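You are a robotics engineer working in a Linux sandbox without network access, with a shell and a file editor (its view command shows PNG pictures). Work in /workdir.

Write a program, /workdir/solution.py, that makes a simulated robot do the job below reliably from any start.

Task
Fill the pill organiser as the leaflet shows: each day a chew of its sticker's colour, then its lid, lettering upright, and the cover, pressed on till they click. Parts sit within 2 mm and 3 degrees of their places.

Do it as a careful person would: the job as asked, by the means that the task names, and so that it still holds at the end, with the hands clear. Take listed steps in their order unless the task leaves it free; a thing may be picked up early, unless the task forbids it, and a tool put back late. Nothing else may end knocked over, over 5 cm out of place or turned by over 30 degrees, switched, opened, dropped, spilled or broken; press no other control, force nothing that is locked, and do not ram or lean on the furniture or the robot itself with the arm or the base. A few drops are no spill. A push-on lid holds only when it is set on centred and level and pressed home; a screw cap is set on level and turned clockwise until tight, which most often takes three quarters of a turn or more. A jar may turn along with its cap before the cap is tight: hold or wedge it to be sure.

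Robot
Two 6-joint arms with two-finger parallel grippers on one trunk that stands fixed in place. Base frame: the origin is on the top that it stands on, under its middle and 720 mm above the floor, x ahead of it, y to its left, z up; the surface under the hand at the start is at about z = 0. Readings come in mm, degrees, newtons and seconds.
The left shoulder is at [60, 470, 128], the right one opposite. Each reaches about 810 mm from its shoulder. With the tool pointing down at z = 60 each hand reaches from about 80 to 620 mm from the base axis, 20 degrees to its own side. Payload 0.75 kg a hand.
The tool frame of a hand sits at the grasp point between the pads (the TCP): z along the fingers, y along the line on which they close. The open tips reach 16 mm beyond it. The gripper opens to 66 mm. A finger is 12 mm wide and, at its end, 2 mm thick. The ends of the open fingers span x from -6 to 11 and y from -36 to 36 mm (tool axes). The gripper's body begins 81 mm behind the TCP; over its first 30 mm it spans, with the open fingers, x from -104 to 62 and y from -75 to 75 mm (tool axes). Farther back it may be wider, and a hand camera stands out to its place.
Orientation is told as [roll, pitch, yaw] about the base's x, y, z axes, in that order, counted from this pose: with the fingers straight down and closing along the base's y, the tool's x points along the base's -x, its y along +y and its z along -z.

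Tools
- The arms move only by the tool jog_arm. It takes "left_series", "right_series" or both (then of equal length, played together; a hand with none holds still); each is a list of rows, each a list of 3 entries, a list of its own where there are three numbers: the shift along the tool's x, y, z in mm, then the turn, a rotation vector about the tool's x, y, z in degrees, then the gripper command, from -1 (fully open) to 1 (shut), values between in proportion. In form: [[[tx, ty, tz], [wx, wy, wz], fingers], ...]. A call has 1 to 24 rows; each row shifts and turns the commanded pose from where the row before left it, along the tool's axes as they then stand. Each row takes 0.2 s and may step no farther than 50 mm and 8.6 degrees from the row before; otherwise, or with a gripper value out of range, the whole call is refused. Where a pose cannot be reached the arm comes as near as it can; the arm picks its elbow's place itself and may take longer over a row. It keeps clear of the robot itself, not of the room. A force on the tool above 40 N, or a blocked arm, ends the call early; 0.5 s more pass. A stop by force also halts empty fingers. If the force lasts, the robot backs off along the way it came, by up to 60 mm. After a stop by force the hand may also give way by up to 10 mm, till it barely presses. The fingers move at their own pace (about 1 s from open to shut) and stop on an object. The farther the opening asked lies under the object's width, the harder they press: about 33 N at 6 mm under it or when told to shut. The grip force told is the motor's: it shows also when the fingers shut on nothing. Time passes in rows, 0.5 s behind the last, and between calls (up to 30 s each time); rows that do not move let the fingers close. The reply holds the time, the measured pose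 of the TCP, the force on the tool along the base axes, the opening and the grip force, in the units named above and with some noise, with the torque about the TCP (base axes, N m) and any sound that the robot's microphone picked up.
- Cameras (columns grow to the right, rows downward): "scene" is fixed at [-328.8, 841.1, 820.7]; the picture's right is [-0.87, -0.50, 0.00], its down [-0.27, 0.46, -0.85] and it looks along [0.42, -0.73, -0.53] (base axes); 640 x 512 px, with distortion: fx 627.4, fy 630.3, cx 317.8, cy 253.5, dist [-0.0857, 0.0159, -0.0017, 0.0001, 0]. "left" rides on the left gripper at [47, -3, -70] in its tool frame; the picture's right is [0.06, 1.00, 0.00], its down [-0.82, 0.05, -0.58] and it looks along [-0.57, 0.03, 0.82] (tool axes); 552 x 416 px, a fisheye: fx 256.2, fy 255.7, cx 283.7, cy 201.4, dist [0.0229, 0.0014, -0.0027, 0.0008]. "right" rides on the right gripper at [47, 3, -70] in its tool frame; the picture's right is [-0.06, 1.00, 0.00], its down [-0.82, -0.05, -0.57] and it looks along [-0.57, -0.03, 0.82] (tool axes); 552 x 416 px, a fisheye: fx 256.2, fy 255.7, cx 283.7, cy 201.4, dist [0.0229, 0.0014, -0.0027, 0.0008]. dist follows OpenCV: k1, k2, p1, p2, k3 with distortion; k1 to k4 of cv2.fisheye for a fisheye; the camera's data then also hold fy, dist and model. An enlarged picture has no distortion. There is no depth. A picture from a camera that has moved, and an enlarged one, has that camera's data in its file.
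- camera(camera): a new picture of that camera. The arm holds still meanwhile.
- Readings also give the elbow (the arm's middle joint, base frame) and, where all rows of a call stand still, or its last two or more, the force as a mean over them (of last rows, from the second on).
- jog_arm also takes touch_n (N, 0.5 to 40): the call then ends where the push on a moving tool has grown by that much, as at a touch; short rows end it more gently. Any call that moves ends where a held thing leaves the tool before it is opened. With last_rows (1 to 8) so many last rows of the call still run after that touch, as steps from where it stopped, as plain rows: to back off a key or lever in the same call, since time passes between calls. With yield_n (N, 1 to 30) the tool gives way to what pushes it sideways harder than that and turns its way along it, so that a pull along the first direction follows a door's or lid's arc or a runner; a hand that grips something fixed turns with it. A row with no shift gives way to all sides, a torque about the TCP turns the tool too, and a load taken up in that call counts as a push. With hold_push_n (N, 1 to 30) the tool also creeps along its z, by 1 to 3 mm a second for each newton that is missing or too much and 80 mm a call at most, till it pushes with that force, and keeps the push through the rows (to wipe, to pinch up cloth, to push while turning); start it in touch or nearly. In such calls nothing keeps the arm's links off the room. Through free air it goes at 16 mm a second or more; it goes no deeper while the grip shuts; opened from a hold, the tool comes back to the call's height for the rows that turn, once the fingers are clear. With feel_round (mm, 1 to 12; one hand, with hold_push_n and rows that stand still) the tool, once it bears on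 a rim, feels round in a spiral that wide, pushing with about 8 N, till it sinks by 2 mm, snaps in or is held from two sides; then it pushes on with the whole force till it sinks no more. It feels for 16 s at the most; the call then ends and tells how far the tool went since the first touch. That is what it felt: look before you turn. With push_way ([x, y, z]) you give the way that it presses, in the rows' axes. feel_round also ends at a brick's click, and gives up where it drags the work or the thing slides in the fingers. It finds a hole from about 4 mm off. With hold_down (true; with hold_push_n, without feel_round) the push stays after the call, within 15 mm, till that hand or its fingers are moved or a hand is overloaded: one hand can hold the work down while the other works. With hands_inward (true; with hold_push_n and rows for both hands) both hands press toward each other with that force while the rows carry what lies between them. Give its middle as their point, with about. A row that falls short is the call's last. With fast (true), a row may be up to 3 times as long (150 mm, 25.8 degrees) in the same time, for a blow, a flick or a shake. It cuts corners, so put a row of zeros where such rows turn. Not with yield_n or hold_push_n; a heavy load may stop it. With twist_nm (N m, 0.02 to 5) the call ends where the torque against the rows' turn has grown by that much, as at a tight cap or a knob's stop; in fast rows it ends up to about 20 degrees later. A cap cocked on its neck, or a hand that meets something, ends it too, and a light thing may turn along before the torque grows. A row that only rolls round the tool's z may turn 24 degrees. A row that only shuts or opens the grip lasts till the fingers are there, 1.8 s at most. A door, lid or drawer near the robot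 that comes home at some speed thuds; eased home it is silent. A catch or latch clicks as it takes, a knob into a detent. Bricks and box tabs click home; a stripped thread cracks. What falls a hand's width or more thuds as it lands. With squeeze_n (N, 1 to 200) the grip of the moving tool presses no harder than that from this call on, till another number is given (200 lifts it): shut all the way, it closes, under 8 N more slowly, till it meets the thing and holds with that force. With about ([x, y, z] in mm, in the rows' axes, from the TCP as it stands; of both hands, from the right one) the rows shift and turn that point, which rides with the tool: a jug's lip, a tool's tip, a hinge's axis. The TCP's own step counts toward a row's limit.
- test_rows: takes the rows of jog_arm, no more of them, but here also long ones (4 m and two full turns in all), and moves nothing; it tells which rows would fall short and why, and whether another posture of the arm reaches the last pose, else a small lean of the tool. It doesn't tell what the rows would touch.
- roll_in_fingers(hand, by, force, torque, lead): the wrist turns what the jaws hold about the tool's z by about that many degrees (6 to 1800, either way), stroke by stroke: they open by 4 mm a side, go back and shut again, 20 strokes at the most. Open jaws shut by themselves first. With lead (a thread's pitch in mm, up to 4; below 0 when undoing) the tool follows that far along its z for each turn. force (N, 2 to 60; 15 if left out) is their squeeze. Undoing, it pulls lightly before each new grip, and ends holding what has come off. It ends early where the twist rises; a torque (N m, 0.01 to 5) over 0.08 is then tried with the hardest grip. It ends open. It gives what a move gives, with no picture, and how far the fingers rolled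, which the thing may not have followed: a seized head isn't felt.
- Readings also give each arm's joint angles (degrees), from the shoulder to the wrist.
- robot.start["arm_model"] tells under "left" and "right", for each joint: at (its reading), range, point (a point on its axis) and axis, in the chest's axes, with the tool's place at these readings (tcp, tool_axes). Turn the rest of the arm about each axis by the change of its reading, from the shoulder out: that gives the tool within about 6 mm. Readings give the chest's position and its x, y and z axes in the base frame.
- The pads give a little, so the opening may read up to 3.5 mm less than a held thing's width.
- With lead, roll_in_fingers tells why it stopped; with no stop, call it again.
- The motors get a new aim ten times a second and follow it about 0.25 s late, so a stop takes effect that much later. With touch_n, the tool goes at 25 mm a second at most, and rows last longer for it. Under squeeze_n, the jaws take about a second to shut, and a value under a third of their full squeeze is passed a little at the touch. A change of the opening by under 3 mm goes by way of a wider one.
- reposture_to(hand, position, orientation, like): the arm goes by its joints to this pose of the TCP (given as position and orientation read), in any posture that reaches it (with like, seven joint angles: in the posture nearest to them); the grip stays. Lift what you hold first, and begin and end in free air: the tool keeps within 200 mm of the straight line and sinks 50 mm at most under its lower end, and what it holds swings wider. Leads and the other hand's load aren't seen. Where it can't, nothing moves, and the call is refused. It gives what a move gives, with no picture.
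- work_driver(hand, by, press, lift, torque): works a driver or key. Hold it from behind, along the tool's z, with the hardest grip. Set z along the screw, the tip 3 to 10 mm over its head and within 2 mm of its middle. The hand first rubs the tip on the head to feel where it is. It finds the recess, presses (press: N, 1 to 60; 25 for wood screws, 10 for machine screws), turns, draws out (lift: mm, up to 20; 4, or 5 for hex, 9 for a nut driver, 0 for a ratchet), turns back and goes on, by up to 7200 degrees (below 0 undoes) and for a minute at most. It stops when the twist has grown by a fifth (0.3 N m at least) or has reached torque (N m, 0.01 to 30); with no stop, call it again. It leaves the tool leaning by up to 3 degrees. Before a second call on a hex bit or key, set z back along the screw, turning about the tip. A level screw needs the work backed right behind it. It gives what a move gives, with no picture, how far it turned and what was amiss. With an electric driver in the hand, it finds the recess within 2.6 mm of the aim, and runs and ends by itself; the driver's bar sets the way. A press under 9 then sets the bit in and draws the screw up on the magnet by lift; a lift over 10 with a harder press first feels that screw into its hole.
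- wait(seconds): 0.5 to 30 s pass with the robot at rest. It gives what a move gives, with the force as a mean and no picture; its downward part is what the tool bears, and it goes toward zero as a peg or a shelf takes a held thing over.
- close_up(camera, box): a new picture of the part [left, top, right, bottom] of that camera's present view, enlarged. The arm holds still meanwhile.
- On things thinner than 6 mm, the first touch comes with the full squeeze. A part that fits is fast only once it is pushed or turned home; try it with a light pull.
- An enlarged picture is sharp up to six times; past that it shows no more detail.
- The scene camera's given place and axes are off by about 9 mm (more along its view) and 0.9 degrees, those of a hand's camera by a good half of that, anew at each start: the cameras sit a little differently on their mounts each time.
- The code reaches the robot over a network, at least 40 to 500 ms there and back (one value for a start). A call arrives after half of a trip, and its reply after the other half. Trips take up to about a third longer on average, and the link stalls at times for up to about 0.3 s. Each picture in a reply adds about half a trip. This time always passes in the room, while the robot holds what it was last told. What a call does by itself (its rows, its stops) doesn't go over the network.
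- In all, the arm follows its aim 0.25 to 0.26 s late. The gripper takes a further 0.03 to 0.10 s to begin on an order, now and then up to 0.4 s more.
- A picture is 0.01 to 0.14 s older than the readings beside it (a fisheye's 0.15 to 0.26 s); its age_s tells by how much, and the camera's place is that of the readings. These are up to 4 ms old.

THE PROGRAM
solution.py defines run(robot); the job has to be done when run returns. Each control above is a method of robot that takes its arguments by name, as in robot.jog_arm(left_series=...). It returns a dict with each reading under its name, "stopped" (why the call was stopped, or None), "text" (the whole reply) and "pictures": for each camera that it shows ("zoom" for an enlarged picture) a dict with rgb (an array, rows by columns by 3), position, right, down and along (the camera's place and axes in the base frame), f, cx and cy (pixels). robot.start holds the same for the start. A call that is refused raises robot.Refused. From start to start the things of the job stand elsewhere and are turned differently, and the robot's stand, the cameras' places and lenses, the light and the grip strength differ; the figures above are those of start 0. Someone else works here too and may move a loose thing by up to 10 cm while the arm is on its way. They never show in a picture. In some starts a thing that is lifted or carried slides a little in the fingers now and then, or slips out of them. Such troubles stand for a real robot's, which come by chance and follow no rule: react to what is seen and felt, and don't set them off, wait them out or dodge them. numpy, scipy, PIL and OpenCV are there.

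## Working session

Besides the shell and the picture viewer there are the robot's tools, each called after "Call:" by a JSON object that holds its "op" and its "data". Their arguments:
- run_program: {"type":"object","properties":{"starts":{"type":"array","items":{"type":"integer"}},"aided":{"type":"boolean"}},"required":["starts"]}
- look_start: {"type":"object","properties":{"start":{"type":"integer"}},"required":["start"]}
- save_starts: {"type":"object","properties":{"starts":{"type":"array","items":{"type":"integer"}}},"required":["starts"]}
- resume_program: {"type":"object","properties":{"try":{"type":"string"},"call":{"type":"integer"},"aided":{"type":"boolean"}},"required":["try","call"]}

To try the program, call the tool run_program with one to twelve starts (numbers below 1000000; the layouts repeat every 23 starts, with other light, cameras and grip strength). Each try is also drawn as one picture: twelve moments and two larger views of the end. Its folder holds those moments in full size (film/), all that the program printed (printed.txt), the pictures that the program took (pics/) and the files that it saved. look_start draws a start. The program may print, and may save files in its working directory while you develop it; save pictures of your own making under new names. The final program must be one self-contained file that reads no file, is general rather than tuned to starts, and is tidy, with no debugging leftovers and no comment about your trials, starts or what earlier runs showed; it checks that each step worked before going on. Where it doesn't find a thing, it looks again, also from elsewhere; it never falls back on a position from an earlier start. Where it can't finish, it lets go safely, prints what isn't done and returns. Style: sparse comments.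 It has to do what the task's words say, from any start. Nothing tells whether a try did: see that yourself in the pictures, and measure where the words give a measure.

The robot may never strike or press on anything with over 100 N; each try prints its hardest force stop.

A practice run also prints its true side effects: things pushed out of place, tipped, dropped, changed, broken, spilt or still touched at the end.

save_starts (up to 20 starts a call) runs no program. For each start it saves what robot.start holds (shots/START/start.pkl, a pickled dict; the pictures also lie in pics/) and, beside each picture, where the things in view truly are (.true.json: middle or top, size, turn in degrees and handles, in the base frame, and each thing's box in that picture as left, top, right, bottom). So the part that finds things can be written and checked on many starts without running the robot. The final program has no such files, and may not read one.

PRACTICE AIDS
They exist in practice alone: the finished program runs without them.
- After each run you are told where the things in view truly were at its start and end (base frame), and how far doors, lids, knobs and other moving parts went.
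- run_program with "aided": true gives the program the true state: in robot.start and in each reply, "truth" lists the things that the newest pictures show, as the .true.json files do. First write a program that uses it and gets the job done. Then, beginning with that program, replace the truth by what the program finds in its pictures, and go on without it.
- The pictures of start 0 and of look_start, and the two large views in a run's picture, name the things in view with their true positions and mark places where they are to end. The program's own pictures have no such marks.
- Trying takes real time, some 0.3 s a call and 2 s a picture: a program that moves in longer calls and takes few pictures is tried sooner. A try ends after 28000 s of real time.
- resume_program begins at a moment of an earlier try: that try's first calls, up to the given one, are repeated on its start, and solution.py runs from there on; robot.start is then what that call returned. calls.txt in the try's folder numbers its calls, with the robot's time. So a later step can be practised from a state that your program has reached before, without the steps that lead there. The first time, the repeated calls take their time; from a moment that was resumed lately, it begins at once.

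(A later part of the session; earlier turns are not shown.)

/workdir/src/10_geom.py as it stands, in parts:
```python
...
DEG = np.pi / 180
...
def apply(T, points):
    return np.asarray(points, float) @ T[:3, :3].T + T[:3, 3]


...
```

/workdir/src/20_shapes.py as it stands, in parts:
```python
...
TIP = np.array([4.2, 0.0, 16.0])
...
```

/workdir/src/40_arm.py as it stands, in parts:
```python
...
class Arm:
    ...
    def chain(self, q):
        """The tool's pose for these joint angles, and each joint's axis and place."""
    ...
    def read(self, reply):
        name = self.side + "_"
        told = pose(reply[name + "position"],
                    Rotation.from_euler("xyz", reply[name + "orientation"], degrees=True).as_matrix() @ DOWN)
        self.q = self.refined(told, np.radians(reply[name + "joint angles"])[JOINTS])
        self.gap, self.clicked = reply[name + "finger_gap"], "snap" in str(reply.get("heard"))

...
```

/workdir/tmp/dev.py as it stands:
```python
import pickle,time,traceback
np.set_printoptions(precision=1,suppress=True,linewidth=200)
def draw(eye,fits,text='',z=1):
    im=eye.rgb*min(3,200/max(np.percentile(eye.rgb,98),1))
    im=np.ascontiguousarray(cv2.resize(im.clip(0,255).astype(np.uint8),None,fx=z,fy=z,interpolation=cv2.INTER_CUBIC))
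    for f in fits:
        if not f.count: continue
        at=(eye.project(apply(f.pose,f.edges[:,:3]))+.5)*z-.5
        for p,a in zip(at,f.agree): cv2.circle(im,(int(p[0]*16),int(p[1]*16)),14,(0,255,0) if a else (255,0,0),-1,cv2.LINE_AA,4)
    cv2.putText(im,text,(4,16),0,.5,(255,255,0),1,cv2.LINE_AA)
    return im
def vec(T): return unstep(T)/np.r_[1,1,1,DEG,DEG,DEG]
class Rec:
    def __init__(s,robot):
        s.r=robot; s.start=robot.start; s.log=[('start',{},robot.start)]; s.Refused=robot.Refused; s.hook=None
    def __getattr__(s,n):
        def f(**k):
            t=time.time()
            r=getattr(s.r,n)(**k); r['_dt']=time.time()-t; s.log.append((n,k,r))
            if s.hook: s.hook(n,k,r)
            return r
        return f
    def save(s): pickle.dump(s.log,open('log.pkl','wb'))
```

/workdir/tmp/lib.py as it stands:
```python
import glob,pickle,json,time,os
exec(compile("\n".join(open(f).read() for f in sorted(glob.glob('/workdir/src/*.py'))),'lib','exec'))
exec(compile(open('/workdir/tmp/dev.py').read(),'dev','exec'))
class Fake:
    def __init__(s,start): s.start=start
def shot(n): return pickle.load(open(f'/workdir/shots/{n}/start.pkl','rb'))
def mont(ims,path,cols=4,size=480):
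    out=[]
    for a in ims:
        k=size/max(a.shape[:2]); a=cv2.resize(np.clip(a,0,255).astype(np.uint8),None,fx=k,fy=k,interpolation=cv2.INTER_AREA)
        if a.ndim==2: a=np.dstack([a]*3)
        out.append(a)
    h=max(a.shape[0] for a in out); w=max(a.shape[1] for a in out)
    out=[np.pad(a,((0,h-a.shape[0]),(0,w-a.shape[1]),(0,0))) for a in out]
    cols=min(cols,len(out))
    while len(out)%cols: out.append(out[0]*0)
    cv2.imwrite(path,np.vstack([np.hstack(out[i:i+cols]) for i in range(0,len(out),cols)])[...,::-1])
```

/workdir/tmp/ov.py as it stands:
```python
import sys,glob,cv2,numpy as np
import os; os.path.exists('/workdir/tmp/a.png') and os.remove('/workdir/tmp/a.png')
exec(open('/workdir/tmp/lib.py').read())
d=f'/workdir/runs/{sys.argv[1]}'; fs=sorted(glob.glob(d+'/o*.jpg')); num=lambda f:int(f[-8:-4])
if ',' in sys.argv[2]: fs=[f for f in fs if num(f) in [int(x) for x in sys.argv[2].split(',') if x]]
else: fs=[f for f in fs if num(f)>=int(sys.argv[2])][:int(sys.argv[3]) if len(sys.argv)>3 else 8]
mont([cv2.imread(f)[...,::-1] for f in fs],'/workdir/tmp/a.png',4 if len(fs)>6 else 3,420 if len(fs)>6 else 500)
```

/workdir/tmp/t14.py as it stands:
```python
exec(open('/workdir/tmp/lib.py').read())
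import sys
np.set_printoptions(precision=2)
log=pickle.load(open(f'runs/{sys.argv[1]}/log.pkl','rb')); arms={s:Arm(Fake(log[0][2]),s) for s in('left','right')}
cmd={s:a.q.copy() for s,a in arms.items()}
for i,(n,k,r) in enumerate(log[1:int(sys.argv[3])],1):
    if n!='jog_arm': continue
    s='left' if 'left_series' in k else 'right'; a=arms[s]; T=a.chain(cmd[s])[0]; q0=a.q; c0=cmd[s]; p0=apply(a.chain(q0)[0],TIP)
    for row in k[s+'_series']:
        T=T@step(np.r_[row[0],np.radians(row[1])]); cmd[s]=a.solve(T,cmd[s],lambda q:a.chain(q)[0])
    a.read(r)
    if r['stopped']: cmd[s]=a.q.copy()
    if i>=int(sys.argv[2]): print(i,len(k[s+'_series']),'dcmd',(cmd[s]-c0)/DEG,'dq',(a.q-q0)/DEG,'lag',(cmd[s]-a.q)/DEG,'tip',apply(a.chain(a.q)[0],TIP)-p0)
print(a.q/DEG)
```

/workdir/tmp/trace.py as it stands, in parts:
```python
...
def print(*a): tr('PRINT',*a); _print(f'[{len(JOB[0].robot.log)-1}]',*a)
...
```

View /workdir/tmp/a.png

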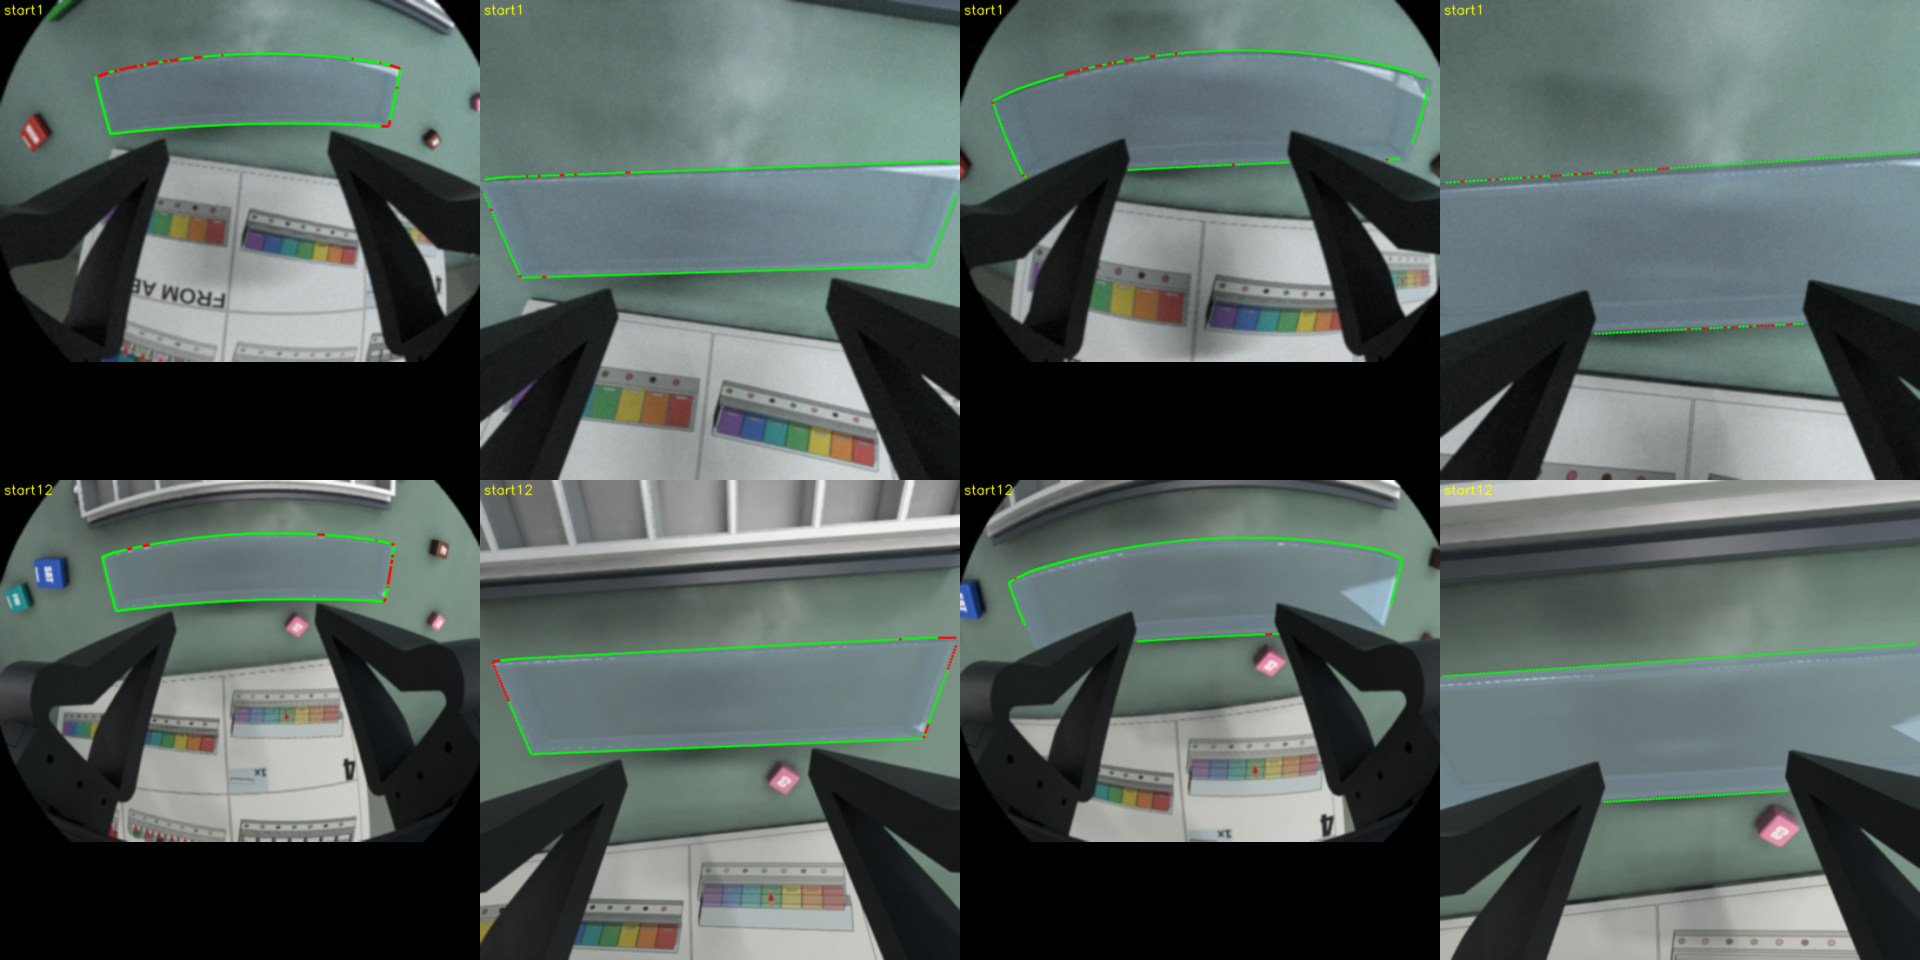

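```bash
cd /workdir && awk -F'[][]' '$2>=413 && $2<=499' runs/014_start1/trace.txt | cut -c1-130; python3 - <<'E'
import pickle
log=pickle.load(open('/workdir/runs/014_start1/log.pkl','rb'))
for i in(429,455,473): print([(j,log[j][2].get('left_finger_gap'),log[j][2].get('left_position')) for j in (i-1,i)],[t['centre'] for t in log[i+3][2].get('truth',[]) if 'iron' in t['name']])
E
python3 tmp/ov.py 014_start1 414 6
```

```text
[413]   org True 0.91 511 [ 0.   0.5 -0.1 -0.1  0.1 -0. ]
[413]   measure green chew 0.47 54 [ 0.2 -0.1 -0.  -0.  -0.  -1.8]
[413] DONE green chew 3 [ 0.2 -0.1 -0.  -0.  -0.  -1.8] truth [ 0. -0. 16.] yaw -2 tilt 0
[413] PLAN brown chew left (0, 0) [ 477.6   76.4 -125.5] -> [200. -20.   0.   0.]
[419]   measure brown chew 0.89 112 [-0.7 -0.2  0.8  1.1 -1.  -0. ]
[421]   measure brown chew 0.84 106 [ 0.8  0.3 -0.8  0.1 -0.1  0.2]
[421]   settle 0.68
[428]   settle 0.66
[429] PRINT the brown chew was missed
[433] PLAN brown chew left (0, 0) [ 485.2   70.8 -126.9] -> [200. -20.   0.   0.]
[438]   measure brown chew 0.73 94 [-0.1  0.1 -0.8  0.1 -0.1  0.7]
[440]   measure brown chew 0.94 111 [-0.3 -0.3  1.3  0.3 -0.1 -1. ]
[445]   settle 1.18
[454]   settle 1.57
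[455] PRINT the brown chew was missed
[459] PLAN brown chew left (0, 0) [ 485.    71.1 -126.9] -> [200. -20.   0.   0.]
[464]   measure brown chew 0.83 105 [-0.7  0.   0.2  0.8  0.1  0.7]
[466]   measure brown chew 0.90 109 [ 0.   0.1  0.8  0.3 -0.1 -1.3]
[467]   settle 0.62
[472]   settle 0.58
[473] PRINT the brown chew was missed
[477] PLAN brown chew left (0, 0) [ 484.8   71.2 -126.9] -> [200. -20.   0.   0.]
[482]   measure brown chew 0.75 96 [-0.2 -0.1 -0.6  0.7 -0.  -0.2]
[484]   measure brown chew 0.94 117 [-0.2  0.4  0.6 -0.4  0.   0.1]
[485]   settle 1.38
[494]   settle 1.66
[495]   pick True brown chew 17.7 [ 0.2  0.  -3.1  0.   0.6  0. ]
[498]   measure brown chew 0.95 75 [ 0.4  0.1  1.8  0.2 -1.3 -0. ]
[(428, 31.7, [477.8, 74.6, 23.2]), (429, 0.0, [478.5, 73.9, 28.9])] [[487.0, 74.0, 7.0], [330.0, -15.0, 16.0]]
[(454, 32.0, [485.9, 70.9, 25.8]), (455, 0.0, [486.5, 71.0, 29.8])] [[487.0, 74.0, 7.0], [330.0, -15.0, 16.0]]
[(472, 32.0, [484.9, 70.3, 24.6]), (473, 0.0, [485.5, 69.5, 29.2])] [[487.0, 74.0, 7.0], [330.0, -15.0, 16.0]]
```

View /workdir/tmp/a.png

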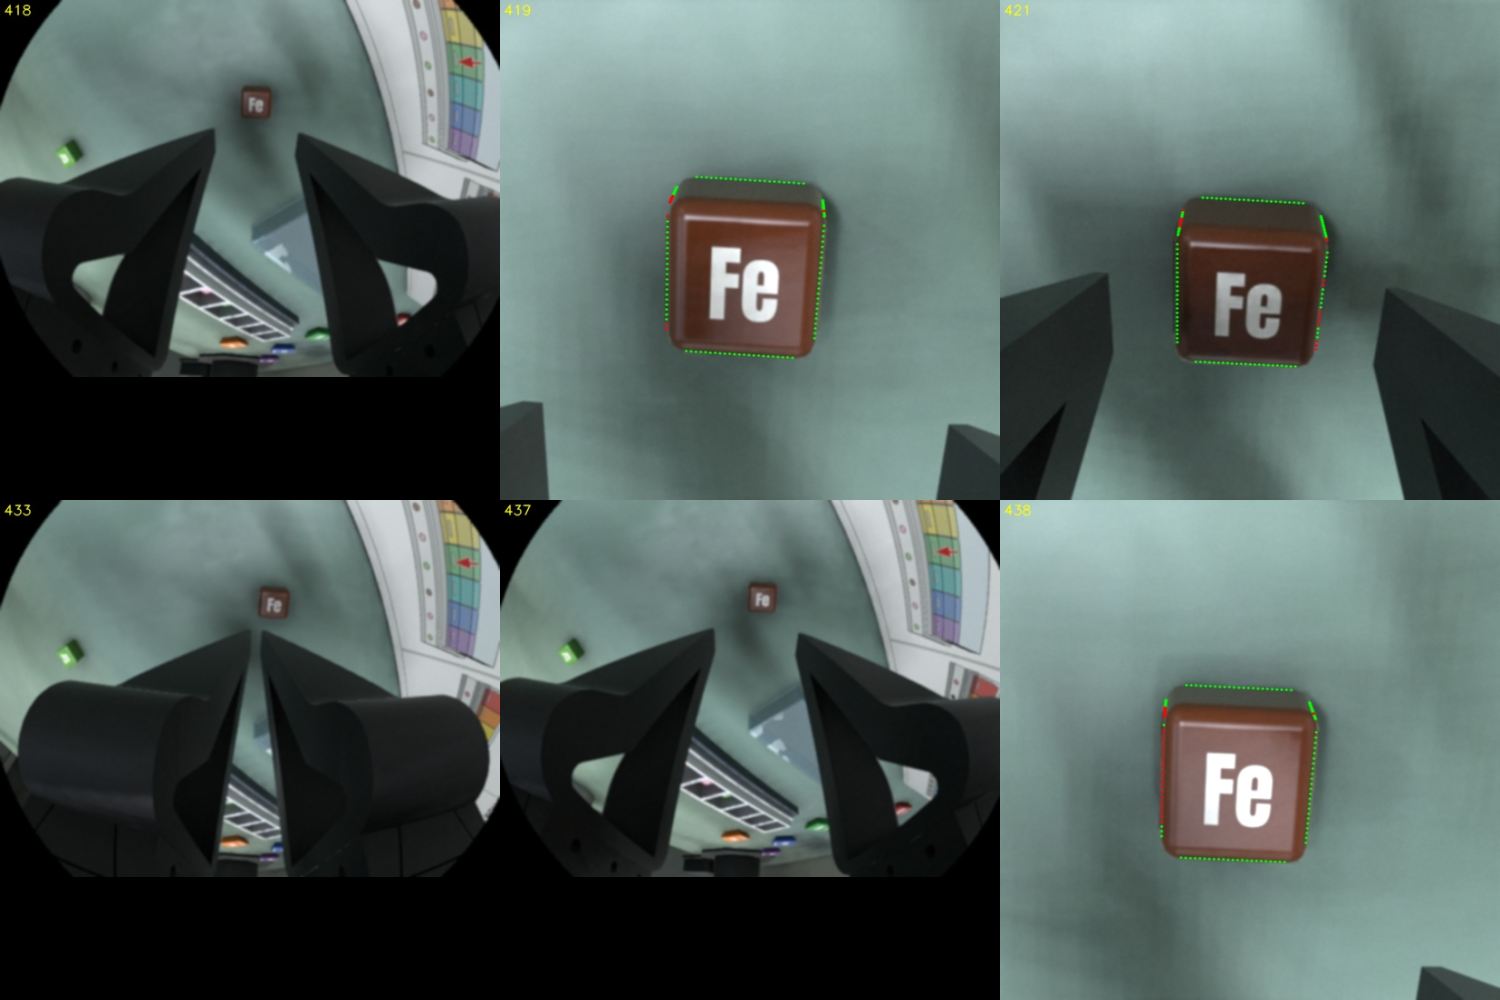

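```bash
cd /workdir && python3 tmp/t14.py 014_start1 420 430 | sed 's/  */ /g'; cat > tmp/t19.py <<'E'
exec(open('/workdir/tmp/lib.py').read())
import sys
for run_ in sys.argv[1:]:
    log=pickle.load(open(f'runs/{run_}/log.pkl','rb')); arms={s:Arm(Fake(log[0][2]),s) for s in('left','right')}; out=[]
    for i,(n,k,r) in enumerate(log[1:],1):
        if n!='jog_arm': continue
        s='left' if 'left_series' in k else 'right'; a=arms[s]; p0=apply(a.chain(a.q)[0],TIP); g=a.gap; a.read(r)
        if abs(a.gap-g)>1.5 and len(k[s+'_series'])==3:
            d=apply(a.chain(a.q)[0],TIP)-p0; out.append(f'{"c" if a.gap<g else "o"}{int(a.q[2]/DEG)}:{np.hypot(*d[:2]):.1f}/{d[2]:.1f}')
    print(' '.join(out))
E
python3 tmp/t19.py 014_start0 014_start1 014_start12
```

```text
420 6 dcmd [ -0.4 -2.81 14.36 0.58 -12.69 0.37] dq [ -0.15 -4.38 17.23 0.37 -14.25 0.43] lag [-0.1 -0.71 2.06 -0.12 -0.88 -0.2 ] tip [ -0.98 1.36 -45.76]
422 4 dcmd [ 0.32 0.73 0.3 -0.55 -0.82 -0.49] dq [ 0.01 1.06 -0.02 -0.04 -0.15 -0.73] lag [ 0.21 -1.04 2.39 -0.62 -1.55 0.05] tip [ -1.02 1.05 -10.48]
423 1 dcmd [ 0.05 0. -0. 0. -0.32 0.98] dq [ 0.13 0.06 -0.07 -0.15 -0.24 0.54] lag [ 0.13 -1.09 2.46 -0.47 -1.63 0.48] tip [ 0.25 -1.3 -0.19]
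424 1 dcmd [ 0.01 -1.66 0.06 -0. -0.02 0.14] dq [ 0.01 -0.71 1.59 -0.11 -1.43 0.66] lag [ 0.13 -2.04 0.92 -0.37 -0.22 -0.04] tip [ 0.2 0.23 -1.2 ]
425 1 dcmd [ 0. -0.2 -0.01 -0. 0. -0.85] dq [ 0.11 0.02 -0.13 -0.08 0.19 -0.58] lag [ 0.02 -2.27 1.05 -0.28 -0.41 -0.31] tip [-0.66 -0.49 0.51]
426 1 dcmd [ 0. -0.17 -0. -0.24 -0. 0.58] dq [ 0.04 -0.51 0.18 -0.09 -0.16 0.03] lag [-0.02 -1.93 0.87 -0.43 -0.25 0.24] tip [ 0.62 -0.68 4.2 ]
427 1 dcmd [-0. -0. 0.39 -0.17 -0.33 0.24] dq [ 0.01 -0.1 0.43 -0.12 -0.39 0.34] lag [-0.03 -1.83 0.83 -0.48 -0.19 0.15] tip [ 0.12 0.42 -1.19]
428 1 dcmd [-0. -0. 0.18 -0.07 -0.13 0. ] dq [ 0.02 -0.01 0.14 -0. -0.13 0.03] lag [-0.05 -1.82 0.87 -0.55 -0.19 0.12] tip [-0.2 -0.1 -0.6]
429 3 dcmd [-0.07 0.6 -0.26 0.2 0.23 -0.19] dq [-0.03 0. -1.1 0.09 0.99 0. ] lag [-0.09 -1.22 1.72 -0.44 -0.95 -0.07] tip [ 0.7 -0.73 5.69]
[ 44.55 53.81 41.71 -3.33 84.43 -78.59]
c103:1.0/0.1 o68:0.5/0.3 c119:1.0/-0.1 o61:1.1/0.1 c50:0.9/0.6 o67:1.0/0.3 c69:0.6/-0.1 o68:0.8/2.0 c69:0.6/0.5 o67:0.1/-0.1 c68:1.4/0.8 o69:1.3/0.6 c68:1.2/1.8 o64:0.5/0.0 c68:0.4/1.6 o69:0.5/-1.0 c68:0.2/0.2 o66:1.2/0.1 c69:0.8/0.3 o69:0.5/0.8 c68:0.6/-0.2 o66:0.2/-0.1 c68:0.9/0.5 o69:0.5/-0.3 c68:1.3/-1.1 o67:0.1/-0.2 c68:1.4/-0.5 o66:1.7/0.2
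c80:1.4/-0.1 o61:0.7/-0.5 c91:1.0/-0.5 o72:0.9/-0.2 c73:1.0/-0.2 o48:0.2/-1.8 c57:0.6/-0.7 o76:1.0/0.1 c119:0.1/-0.2 o89:0.9/1.3 c83:0.5/0.2 o86:0.3/0.4 c41:1.0/5.7 o41:0.7/0.0 c33:0.6/4.0 o33:0.3/0.3 c34:1.1/4.6 o34:0.1/-0.0 c31:0.5/-1.0 o71:1.9/-0.1 c83:0.8/-0.6 o95:1.1/0.4 c32:0.2/-0.3 o99:0.3/0.1 c98:0.7/0.2 o71:2.8/-0.1 c82:1.3/-0.1 o83:0.7/0.0 c87:1.2/0.8 o76:3.0/0.1 c74:0.1/0.9 o73:0.1/0.5 c80:0.9/-0.2 o74:0.0/-0.2 c81:0.1/0.1 o73:0.7/-0.1 c81:0.5/0.3 o70:2.1/0.7 c81:0.8/0.9 o74:1.6/-1.4
c120:0.8/0.2 o68:0.2/-0.5 c84:0.5/0.3 o48:1.3/1.6 c66:1.8/1.7 o31:0.6/1.9 c112:0.5/-0.0 o89:0.3/0.2 c123:0.7/0.2 o86:1.7/-0.7 c88:0.8/0.3 o94:0.5/-0.0 c43:1.3/2.4 o107:0.1/0.1 c110:1.5/1.1 o74:0.2/-0.0 c88:1.2/0.1 o87:1.9/0.4 c88:0.5/0.2 o108:0.4/0.1 o68:0.7/1.7 o67:1.3/0.1 o68:1.6/0.2 o68:0.5/0.4
```

```bash
cd /workdir && ls -la src tmp | head -80 && wc -l src/*.py && cat src/10_geom.py src/20_shapes.py
```

```text
src:
total 88
drwxr-xr-x 2 agent agent  4096 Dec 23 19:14 .
drwxr-xr-x 9 agent agent  4096 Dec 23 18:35 ..
-rw-r--r-- 1 agent agent  2059 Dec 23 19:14 10_geom.py
-rw-r--r-- 1 agent agent  8419 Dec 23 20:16 20_shapes.py
-rw-r--r-- 1 agent agent  8009 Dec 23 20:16 30_eye.py
-rw-r--r-- 1 agent agent  9921 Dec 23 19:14 35_find.py
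-rw-r--r-- 1 agent agent 13761 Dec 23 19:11 40_arm.py
-rw-r--r-- 1 agent agent  3011 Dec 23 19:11 50_world.py
-rw-r--r-- 1 agent agent  3088 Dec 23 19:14 55_table.py
-rw-r--r-- 1 agent agent 17705 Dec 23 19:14 60_job.py

tmp:
total 225700
drwxr-xr-x 2 agent agent      4096 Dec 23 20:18 .
drwxr-xr-x 9 agent agent      4096 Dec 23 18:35 ..
-rw-r--r-- 1 agent agent      7687 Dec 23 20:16 30_eye.bak
-rw-r--r-- 1 agent agent   1153501 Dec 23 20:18 a.png
-rw-r--r-- 1 agent agent   1226878 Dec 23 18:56 b.png
-rw-r--r-- 1 agent agent      1024 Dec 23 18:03 base0.py
-rw-r--r-- 1 agent agent      4737 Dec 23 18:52 base1.py
-rw-r--r-- 1 agent agent      1140 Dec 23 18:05 boxpnp.py
-rw-r--r-- 1 agent agent    223858 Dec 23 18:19 cal1.pkl
-rw-r--r-- 1 agent agent      1162 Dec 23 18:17 cal1.py
-rw-r--r-- 1 agent agent      1772 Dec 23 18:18 cal2.py
-rw-r--r-- 1 agent agent     60636 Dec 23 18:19 cal3.pkl
-rw-r--r-- 1 agent agent      1858 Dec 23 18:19 cal3.py
-rw-r--r-- 1 agent agent      1022 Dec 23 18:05 cam.py
-rw-r--r-- 1 agent agent      1107 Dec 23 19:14 dev.py
-rw-r--r-- 1 agent agent       874 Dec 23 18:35 e1.py
-rw-r--r-- 1 agent agent      1841 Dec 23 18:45 e2.py
-rw-r--r-- 1 agent agent      2731 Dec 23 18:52 e3.py
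-rw-r--r-- 1 agent agent      1858 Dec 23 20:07 e4.py
-rw-r--r-- 1 agent agent      3903 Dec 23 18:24 fing.py
-rw-r--r-- 1 agent agent       745 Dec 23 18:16 fric.py
-rw-r--r-- 1 agent agent       439 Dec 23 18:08 geo1.pkl
-rw-r--r-- 1 agent agent      3390 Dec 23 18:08 geo1.py
-rw-r--r-- 1 agent agent       599 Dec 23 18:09 geo2.pkl
-rw-r--r-- 1 agent agent      4148 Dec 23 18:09 geo2.py
-rw-r--r-- 1 agent agent      1220 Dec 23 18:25 geo3.py
-rw-r--r-- 1 agent agent 213927904 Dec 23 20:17 hover.pkl
-rw-r--r-- 1 agent agent      1024 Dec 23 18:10 kin.py
-rw-r--r-- 1 agent agent     57964 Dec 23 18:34 layouts.pkl
-rw-r--r-- 1 agent agent       897 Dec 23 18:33 lib.py
-rw-r--r-- 1 agent agent    899630 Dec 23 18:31 m_005_start14.png
-rw-r--r-- 1 agent agent   4740803 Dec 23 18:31 m_006_start1.png
-rwxr-xr-x 1 agent agent       190 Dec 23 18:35 mk.sh
-rw-r--r-- 1 agent agent       696 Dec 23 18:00 mont.py
-rw-r--r-- 1 agent agent       565 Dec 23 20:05 ov.py
-rw-r--r-- 1 agent agent      1187 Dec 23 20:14 rp.py
-rw-r--r-- 1 agent agent   4537907 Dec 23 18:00 scene0.png
-rw-r--r-- 1 agent agent   4045405 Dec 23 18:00 scene1.png
-rw-r--r-- 1 agent agent      1222 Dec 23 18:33 t1.py
-rw-r--r-- 1 agent agent      1114 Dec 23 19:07 t10.py
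-rw-r--r-- 1 agent agent      1778 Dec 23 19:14 t11.py
-rw-r--r-- 1 agent agent       762 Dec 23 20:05 t12.py
-rw-r--r-- 1 agent agent       510 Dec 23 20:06 t13.py
-rw-r--r-- 1 agent agent       815 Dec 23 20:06 t14.py
-rw-r--r-- 1 agent agent      1855 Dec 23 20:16 t15.py
-rw-r--r-- 1 agent agent       449 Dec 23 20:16 t16.py
-rw-r--r-- 1 agent agent       684 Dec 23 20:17 t17.py
-rw-r--r-- 1 agent agent       842 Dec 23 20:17 t18.py
-rw-r--r-- 1 agent agent       608 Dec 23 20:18 t19.py
-rw-r--r-- 1 agent agent      1761 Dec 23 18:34 t2.py
-rw-r--r-- 1 agent agent      1540 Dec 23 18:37 t3.py
-rw-r--r-- 1 agent agent      1908 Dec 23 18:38 t4.py
-rw-r--r-- 1 agent agent       715 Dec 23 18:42 t5.py
-rw-r--r-- 1 agent agent       450 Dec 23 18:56 t6.py
-rw-r--r-- 1 agent agent      3837 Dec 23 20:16 t7.py
-rw-r--r-- 1 agent agent      2353 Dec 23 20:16 t8.py
-rw-r--r-- 1 agent agent       715 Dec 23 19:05 t9.py
-rw-r--r-- 1 agent agent      3263 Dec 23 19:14 trace.py
-rw-r--r-- 1 agent agent      5292 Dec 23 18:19 trk.py
-rw-r--r-- 1 agent agent      1091 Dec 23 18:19 zf.py
   90 src/10_geom.py
  193 src/20_shapes.py
  142 src/30_eye.py
  208 src/35_find.py
  270 src/40_arm.py
   65 src/50_world.py
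   62 src/55_table.py
  380 src/60_job.py
 1410 total
"""Fills the weekly pill organiser: a chew for each day, the seven lids, then the clear cover.

Lengths are in mm, angles in radians, poses are 4 x 4 matrices. Every part is found with the hand
cameras and placed by comparing it with the organiser in one and the same picture.
"""
import itertools

import cv2
import numpy as np
from scipy import ndimage
from scipy.spatial.transform import Rotation

DEG = np.pi / 180
DOWN = np.diag([-1.0, 1.0, -1.0])
DAYS = ["Monday", "Tuesday", "Wednesday", "Thursday", "Friday", "Saturday", "Sunday"]


class Trouble(Exception):
    """A step did not work out."""


# ---------------------------------------------------------------- poses

def turn(vector):
    return cv2.Rodrigues(np.array(vector, float))[0]


def pose(place=(0, 0, 0), axes=None):
    T = np.eye(4)
    T[:3, 3] = place
    if axes is not None:
        T[:3, :3] = axes
    return T


def flat(x, y, z=0.0, yaw=0.0):
    return pose((x, y, z), turn((0, 0, yaw)))


def inv(T):
    return pose(-T[:3, :3].T @ T[:3, 3], T[:3, :3].T)


def apply(T, points):
    return np.asarray(points, float) @ T[:3, :3].T + T[:3, 3]


def step(v):
    return pose(v[:3], turn(v[3:]))


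def unstep(T):
    return np.r_[T[:3, 3], Rotation.from_matrix(T[:3, :3]).as_rotvec()]


def raised(T, height):
    return pose((0, 0, height)) @ T


def heading(T):
    return np.arctan2(T[1, 0] - T[0, 1], T[0, 0] + T[1, 1])


def levelled(T):
    return flat(*T[:3, 3], heading(T))


def wrap(angle, period=2 * np.pi):
    return (angle + period / 2) % period - period / 2


def apart(a, b):
    """The level distance and the turn between two poses."""
    return np.linalg.norm((a - b)[:2, 3]), abs(wrap(heading(a) - heading(b)))


def unit(v):
    return v / (np.linalg.norm(v, axis=-1, keepdims=True) + 1e-12)


def square_up(axes):
    u, _, v = np.linalg.svd(np.array(axes, float).T)
    return u @ v


def spread(shift, angle):
    """Standard deviations of a pose, given in mm and degrees."""
    return np.r_[np.broadcast_to(shift, 3), np.broadcast_to(angle, 3) * DEG]


# ---------------------------------------------------------------- shapes
# An edge point is a row of: place (3), tangent (3), outward normal (3), sign of the outward step
# in brightness, weight, channel. A solid is six planes (outward normal, distance).

BRIGHT, TINT = 0, 1
TIP = np.array([4.2, 0.0, 16.0])
CELL_X, PITCH, FLOOR, RIM, SHOULDER = 12.0, 36.0, 9.0, 35.0, 23.0
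CHEW_TOP, PLUG, LID_TOP, COVER_TOP = 14.0, 6.0, 14.0, 25.0
BAR = (9.35, -20.9, -17.5, 14.4)


def cell_y(day):
    return (3 - day) * PITCH


def sticker(day):
    return np.array([-29.6, cell_y(day) - 11.5, 17.0])


def block(x0, x1, y0, y1, z0, z1):
    return np.c_[np.vstack([np.eye(3), -np.eye(3)]), [x1, y1, z1, -x0, -y0, -z0]][None]


def carried(T, solids, grow=0.0):
    normal = solids[..., :3] @ T[:3, :3].T
    return np.concatenate([normal, (solids[..., 3] + normal @ T[:3, 3] + grow)[..., None]], -1)


def hidden(points, eye, solids):
    way = (eye - points) @ solids[..., :3].transpose(0, 2, 1)
    room = solids[:, None, :, 3] - points @ solids[..., :3].transpose(0, 2, 1)
    at = room / np.where(np.abs(way) < 1e-9, 1e-9, way)
    enter = np.where(way < -1e-9, at, 0).max(-1).clip(0)
    leave = np.where(way >= -1e-9, at, 1).min(-1).clip(None, 1)
    return (leave > enter).any(0)


def line(a, b, out, gap, trim=1.5):
    a, b = np.array(a, float), np.array(b, float)
    length = np.linalg.norm(b - a)
    along = (b - a) / length
    at = np.linspace(trim, length - trim, max(2, int(length / gap)))
    return np.c_[a + at[:, None] * along, np.tile(np.r_[along, out], (len(at), 1))]


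def frame(x0, x1, y0, y1, z, gap, trim=1.5):
    return np.vstack([line((x0, y0, z), (x1, y0, z), (0, -1, 0), gap, trim),
                      line((x1, y0, z), (x1, y1, z), (1, 0, 0), gap, trim),
                      line((x0, y1, z), (x1, y1, z), (0, 1, 0), gap, trim),
                      line((x0, y0, z), (x0, y1, z), (-1, 0, 0), gap, trim)])


def tagged(edges, sign, weight=1.0, channel=BRIGHT):
    return np.c_[edges, np.tile([sign, weight, channel], (len(edges), 1))]


def facing_away(edges, eye):
    return edges[((eye - edges[:, :3]) * edges[:, 6:9]).sum(1) < 0]


def outline(half, z0, z1, radius, eye, gap):
    """The silhouette of a box with rounded edges, as seen from the eye."""
    core = np.r_[half, (z1 - z0) / 2] - radius
    middle = np.array([0, 0, (z0 + z1) / 2])
    found = [np.zeros((0, 9))]
    for k, a, b in itertools.product(range(3), (1, -1), (1, -1)):
        along, one, two = np.eye(3)[k], a * np.eye(3)[k - 1], b * np.eye(3)[k - 2]
        corner = middle + (one + two) * core
        view = eye - corner
        view -= along * (view @ along)
        side, sine = unit(np.cross(along, view)), radius / np.linalg.norm(view)
        for way in (side, -side):
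            out = way * np.sqrt(1 - sine ** 2) + unit(view) * sine
            if out @ one >= 0 and out @ two >= 0:
                at = corner + radius * out
                found.append(line(at - along * core, at + along * core, out, gap, 0.5))
    return np.vstack(found)


def finger_edges(gap):
    found = []
    for side in (1, -1):
        mirror, y = np.array([1, side, 1]), gap / 2 - 0.1
        for start, way, length, out in (((9.2, y + 1.7, 16), (0.2, 0.444, -1), 38, (1, 0, 0)),
                                        ((9.2, y, 16), (-1, 0, 0), 10, (0, -1, 0)),
                                        ((-0.8, y, 16), (-0.358, 0.1, -1), 48, (0, -1, 0))):
            a = np.array(start) * mirror
            found.append(line(a, a + length * np.array(way) * mirror, np.array(out) * mirror, 1.5))
    return tagged(np.vstack(found), 1)


def finger_solids(gap):
    y = gap / 2
    planes = np.array([(1, 0, 0.2, 12.4), (-1, 0, 0.358, 6.5), (0, 1, 0.444, y + 8.8),
                       (0, -1, -0.1, -y - 1.6), (0, 0, 1, 16), (0, 0, -1, 40)])
    planes /= np.linalg.norm(planes[:, :3], axis=1)[:, None]
    one = np.vstack([planes[None], block(-28, 29, y + 5, y + 26, -85, -34)])
    return np.vstack([one, one * [1, -1, 1, 1]])


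ORGANISER = np.vstack([block(-47, 47, -139, 139, 0, 15), block(-16, 40, -132, 132, 0, SHOULDER),
                       block(-12, 36, -128, 128, 0, RIM)])


def cell_walls(day):
    y = cell_y(day)
    return np.vstack([block(-12, -8, y - 20, y + 20, 0, RIM), block(32, 36, y - 20, y + 20, 0, RIM),
                      block(-12, 36, y - 20, y - 16, 0, RIM), block(-12, 36, y + 16, y + 20, 0, RIM)])


def hand_points(opening):
    fingers = [(x, side * (opening / 2 + out), 16 - up) for side in (1, -1) for up in (0, 6, 14, 28, 48)
               for x in (-0.8 - 0.358 * up, 4.2, 9.2 + 0.2 * up) for out in (0, 1.7 + 0.444 * up)]
    body = list(itertools.product((-104, -50, 10, 62), (-75, -25, 25, 75), (-81, -120)))
    return np.array(fingers + body + [(70, -20, -55), (70, 20, -55)])


def organiser_edges(eye):
    angle = np.arange(20) * np.pi / 10
    ring = np.c_[np.cos(angle), np.sin(angle), 0 * angle]
    found, gap = [], np.clip(eye[2] / 110, 1.2, 2.5)
    for day in range(7):
        found.append(tagged(frame(-8, 32, cell_y(day) - 16, cell_y(day) + 16, RIM, gap), 1))
        found.append(tagged(np.c_[sticker(day) + 4.72 * ring, np.cross([0, 0, 1], ring), ring], 1))
    strip, shoulder = frame(-40, -16, -132, 132, 16, 3), frame(-16, 40, -132, 132, SHOULDER, 3)
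    found += [tagged(frame(-12, 36, -128, 128, RIM, gap), -1, 0.4),
              tagged(facing_away(strip[strip[:, 6] < 1], eye), -1, 0.5),
              tagged(facing_away(shoulder[shoulder[:, 6] > -1], eye), -1, 0.5),
              tagged(facing_away(frame(-47, 47, -139, 139, 15, 4), eye), 1, 0.2)]
    edges = np.vstack(found)
    return edges[~hidden(edges[:, :3], eye, carried(np.eye(4), ORGANISER, -0.1))]


def chew_edges(eye):
    rim = outline((9, 9), 0, CHEW_TOP, 2.0, eye, 0.6)
    edges = tagged(rim, -1, 1, TINT)
    edges[edges[:, 2] < 2, 10] = 0.4
    return edges


def lid_edges(eye):
    cap = outline((17, 24), PLUG, LID_TOP, 1.2, eye, 1.0)
    near = frame(-16.4, 16.4, -23.4, 23.4, LID_TOP - 0.2, 1.0, 2.5)
    near = near[((eye - near[:, :3]) * near[:, 6:9]).sum(1) > 0]
    bar = frame(-BAR[0], BAR[0], BAR[1], BAR[2], BAR[3], 0.8, 0.6)
    return np.vstack([tagged(cap[cap[:, 2] > PLUG + 1.3], -1, 1, TINT), tagged(near, -1, 0.15), tagged(bar, 1, 0.8, TINT)])


def cover_edges(eye):
    edges = tagged(outline((132, 28), 0, COVER_TOP, 0.5, eye, 1.5), -1, 1, TINT)
    edges[edges[:, 2] < 2, 10] = 0.4
    return edges


def corners(half, top, margin=0.0):
    return np.array(list(itertools.product((-1, 1), (-1, 1), (0, 1)))) * [half[0] + margin, half[1] + margin, top]


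def patch(x, y, z, count=9):
    return np.array(list(itertools.product(np.linspace(*x, count), np.linspace(*y, count), [z])))


class Kind:
    """A sort of part. It stands on z = 0 of its frame, and the fingers close along its y."""

    def __init__(self, name, half, top, solid, edges, turns, hues, rest, depth, opening, squeeze, lean):
        self.name, self.half, self.top, self.solid, self.edges = name, np.array(half), top, solid, edges
        self.turns, self.hues, self.rest = turns, hues, rest
        self.depth, self.opening, self.squeeze, self.lean = depth, opening, squeeze, lean
        self.width, self.pivot = 2 * half[1], np.array([0, 0, top - 2])

    def alike(self, place):
        return [place @ flat(0, 0, 0, 2 * np.pi * k / self.turns) for k in range(self.turns)]

    def seat(self, day):
        return flat(CELL_X, cell_y(day), self.rest, -np.pi / 2)

    def grasp(self, yaw, tilt):
        """The hand's pose in the part's frame."""
        return flat(0, 0, self.top - self.depth, yaw * DEG) @ pose(axes=turn((0, tilt * DEG, 0)) @ DOWN) @ pose(-TIP)


CHEW = Kind("chew", (9, 9), CHEW_TOP, block(-9, 9, -9, 9, 0, CHEW_TOP), chew_edges, turns=4,
            hues={"pink": 340, "brown": 17, "green": 103},
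            rest=FLOOR, depth=4.5, opening=32, squeeze=4.5, lean=15)
LID = Kind("lid", (17, 24), LID_TOP,
           np.vstack([block(-17, 17, -24, 24, PLUG, LID_TOP), block(-15.6, 15.6, -19.6, 19.6, 0, PLUG)]),
           lid_edges, turns=1, hues=dict(zip(DAYS, (2, 25, 51, 126, 181, 222, 273))),
           rest=RIM - PLUG, depth=5.5, opening=60, squeeze=25, lean=22)
COVER = Kind("cover", (132, 28), COVER_TOP, block(-132, 132, -28, 28, 0, COVER_TOP), cover_edges, turns=2, hues={},
             rest=SHOULDER, depth=12, opening=66, squeeze=30, lean=30)
```

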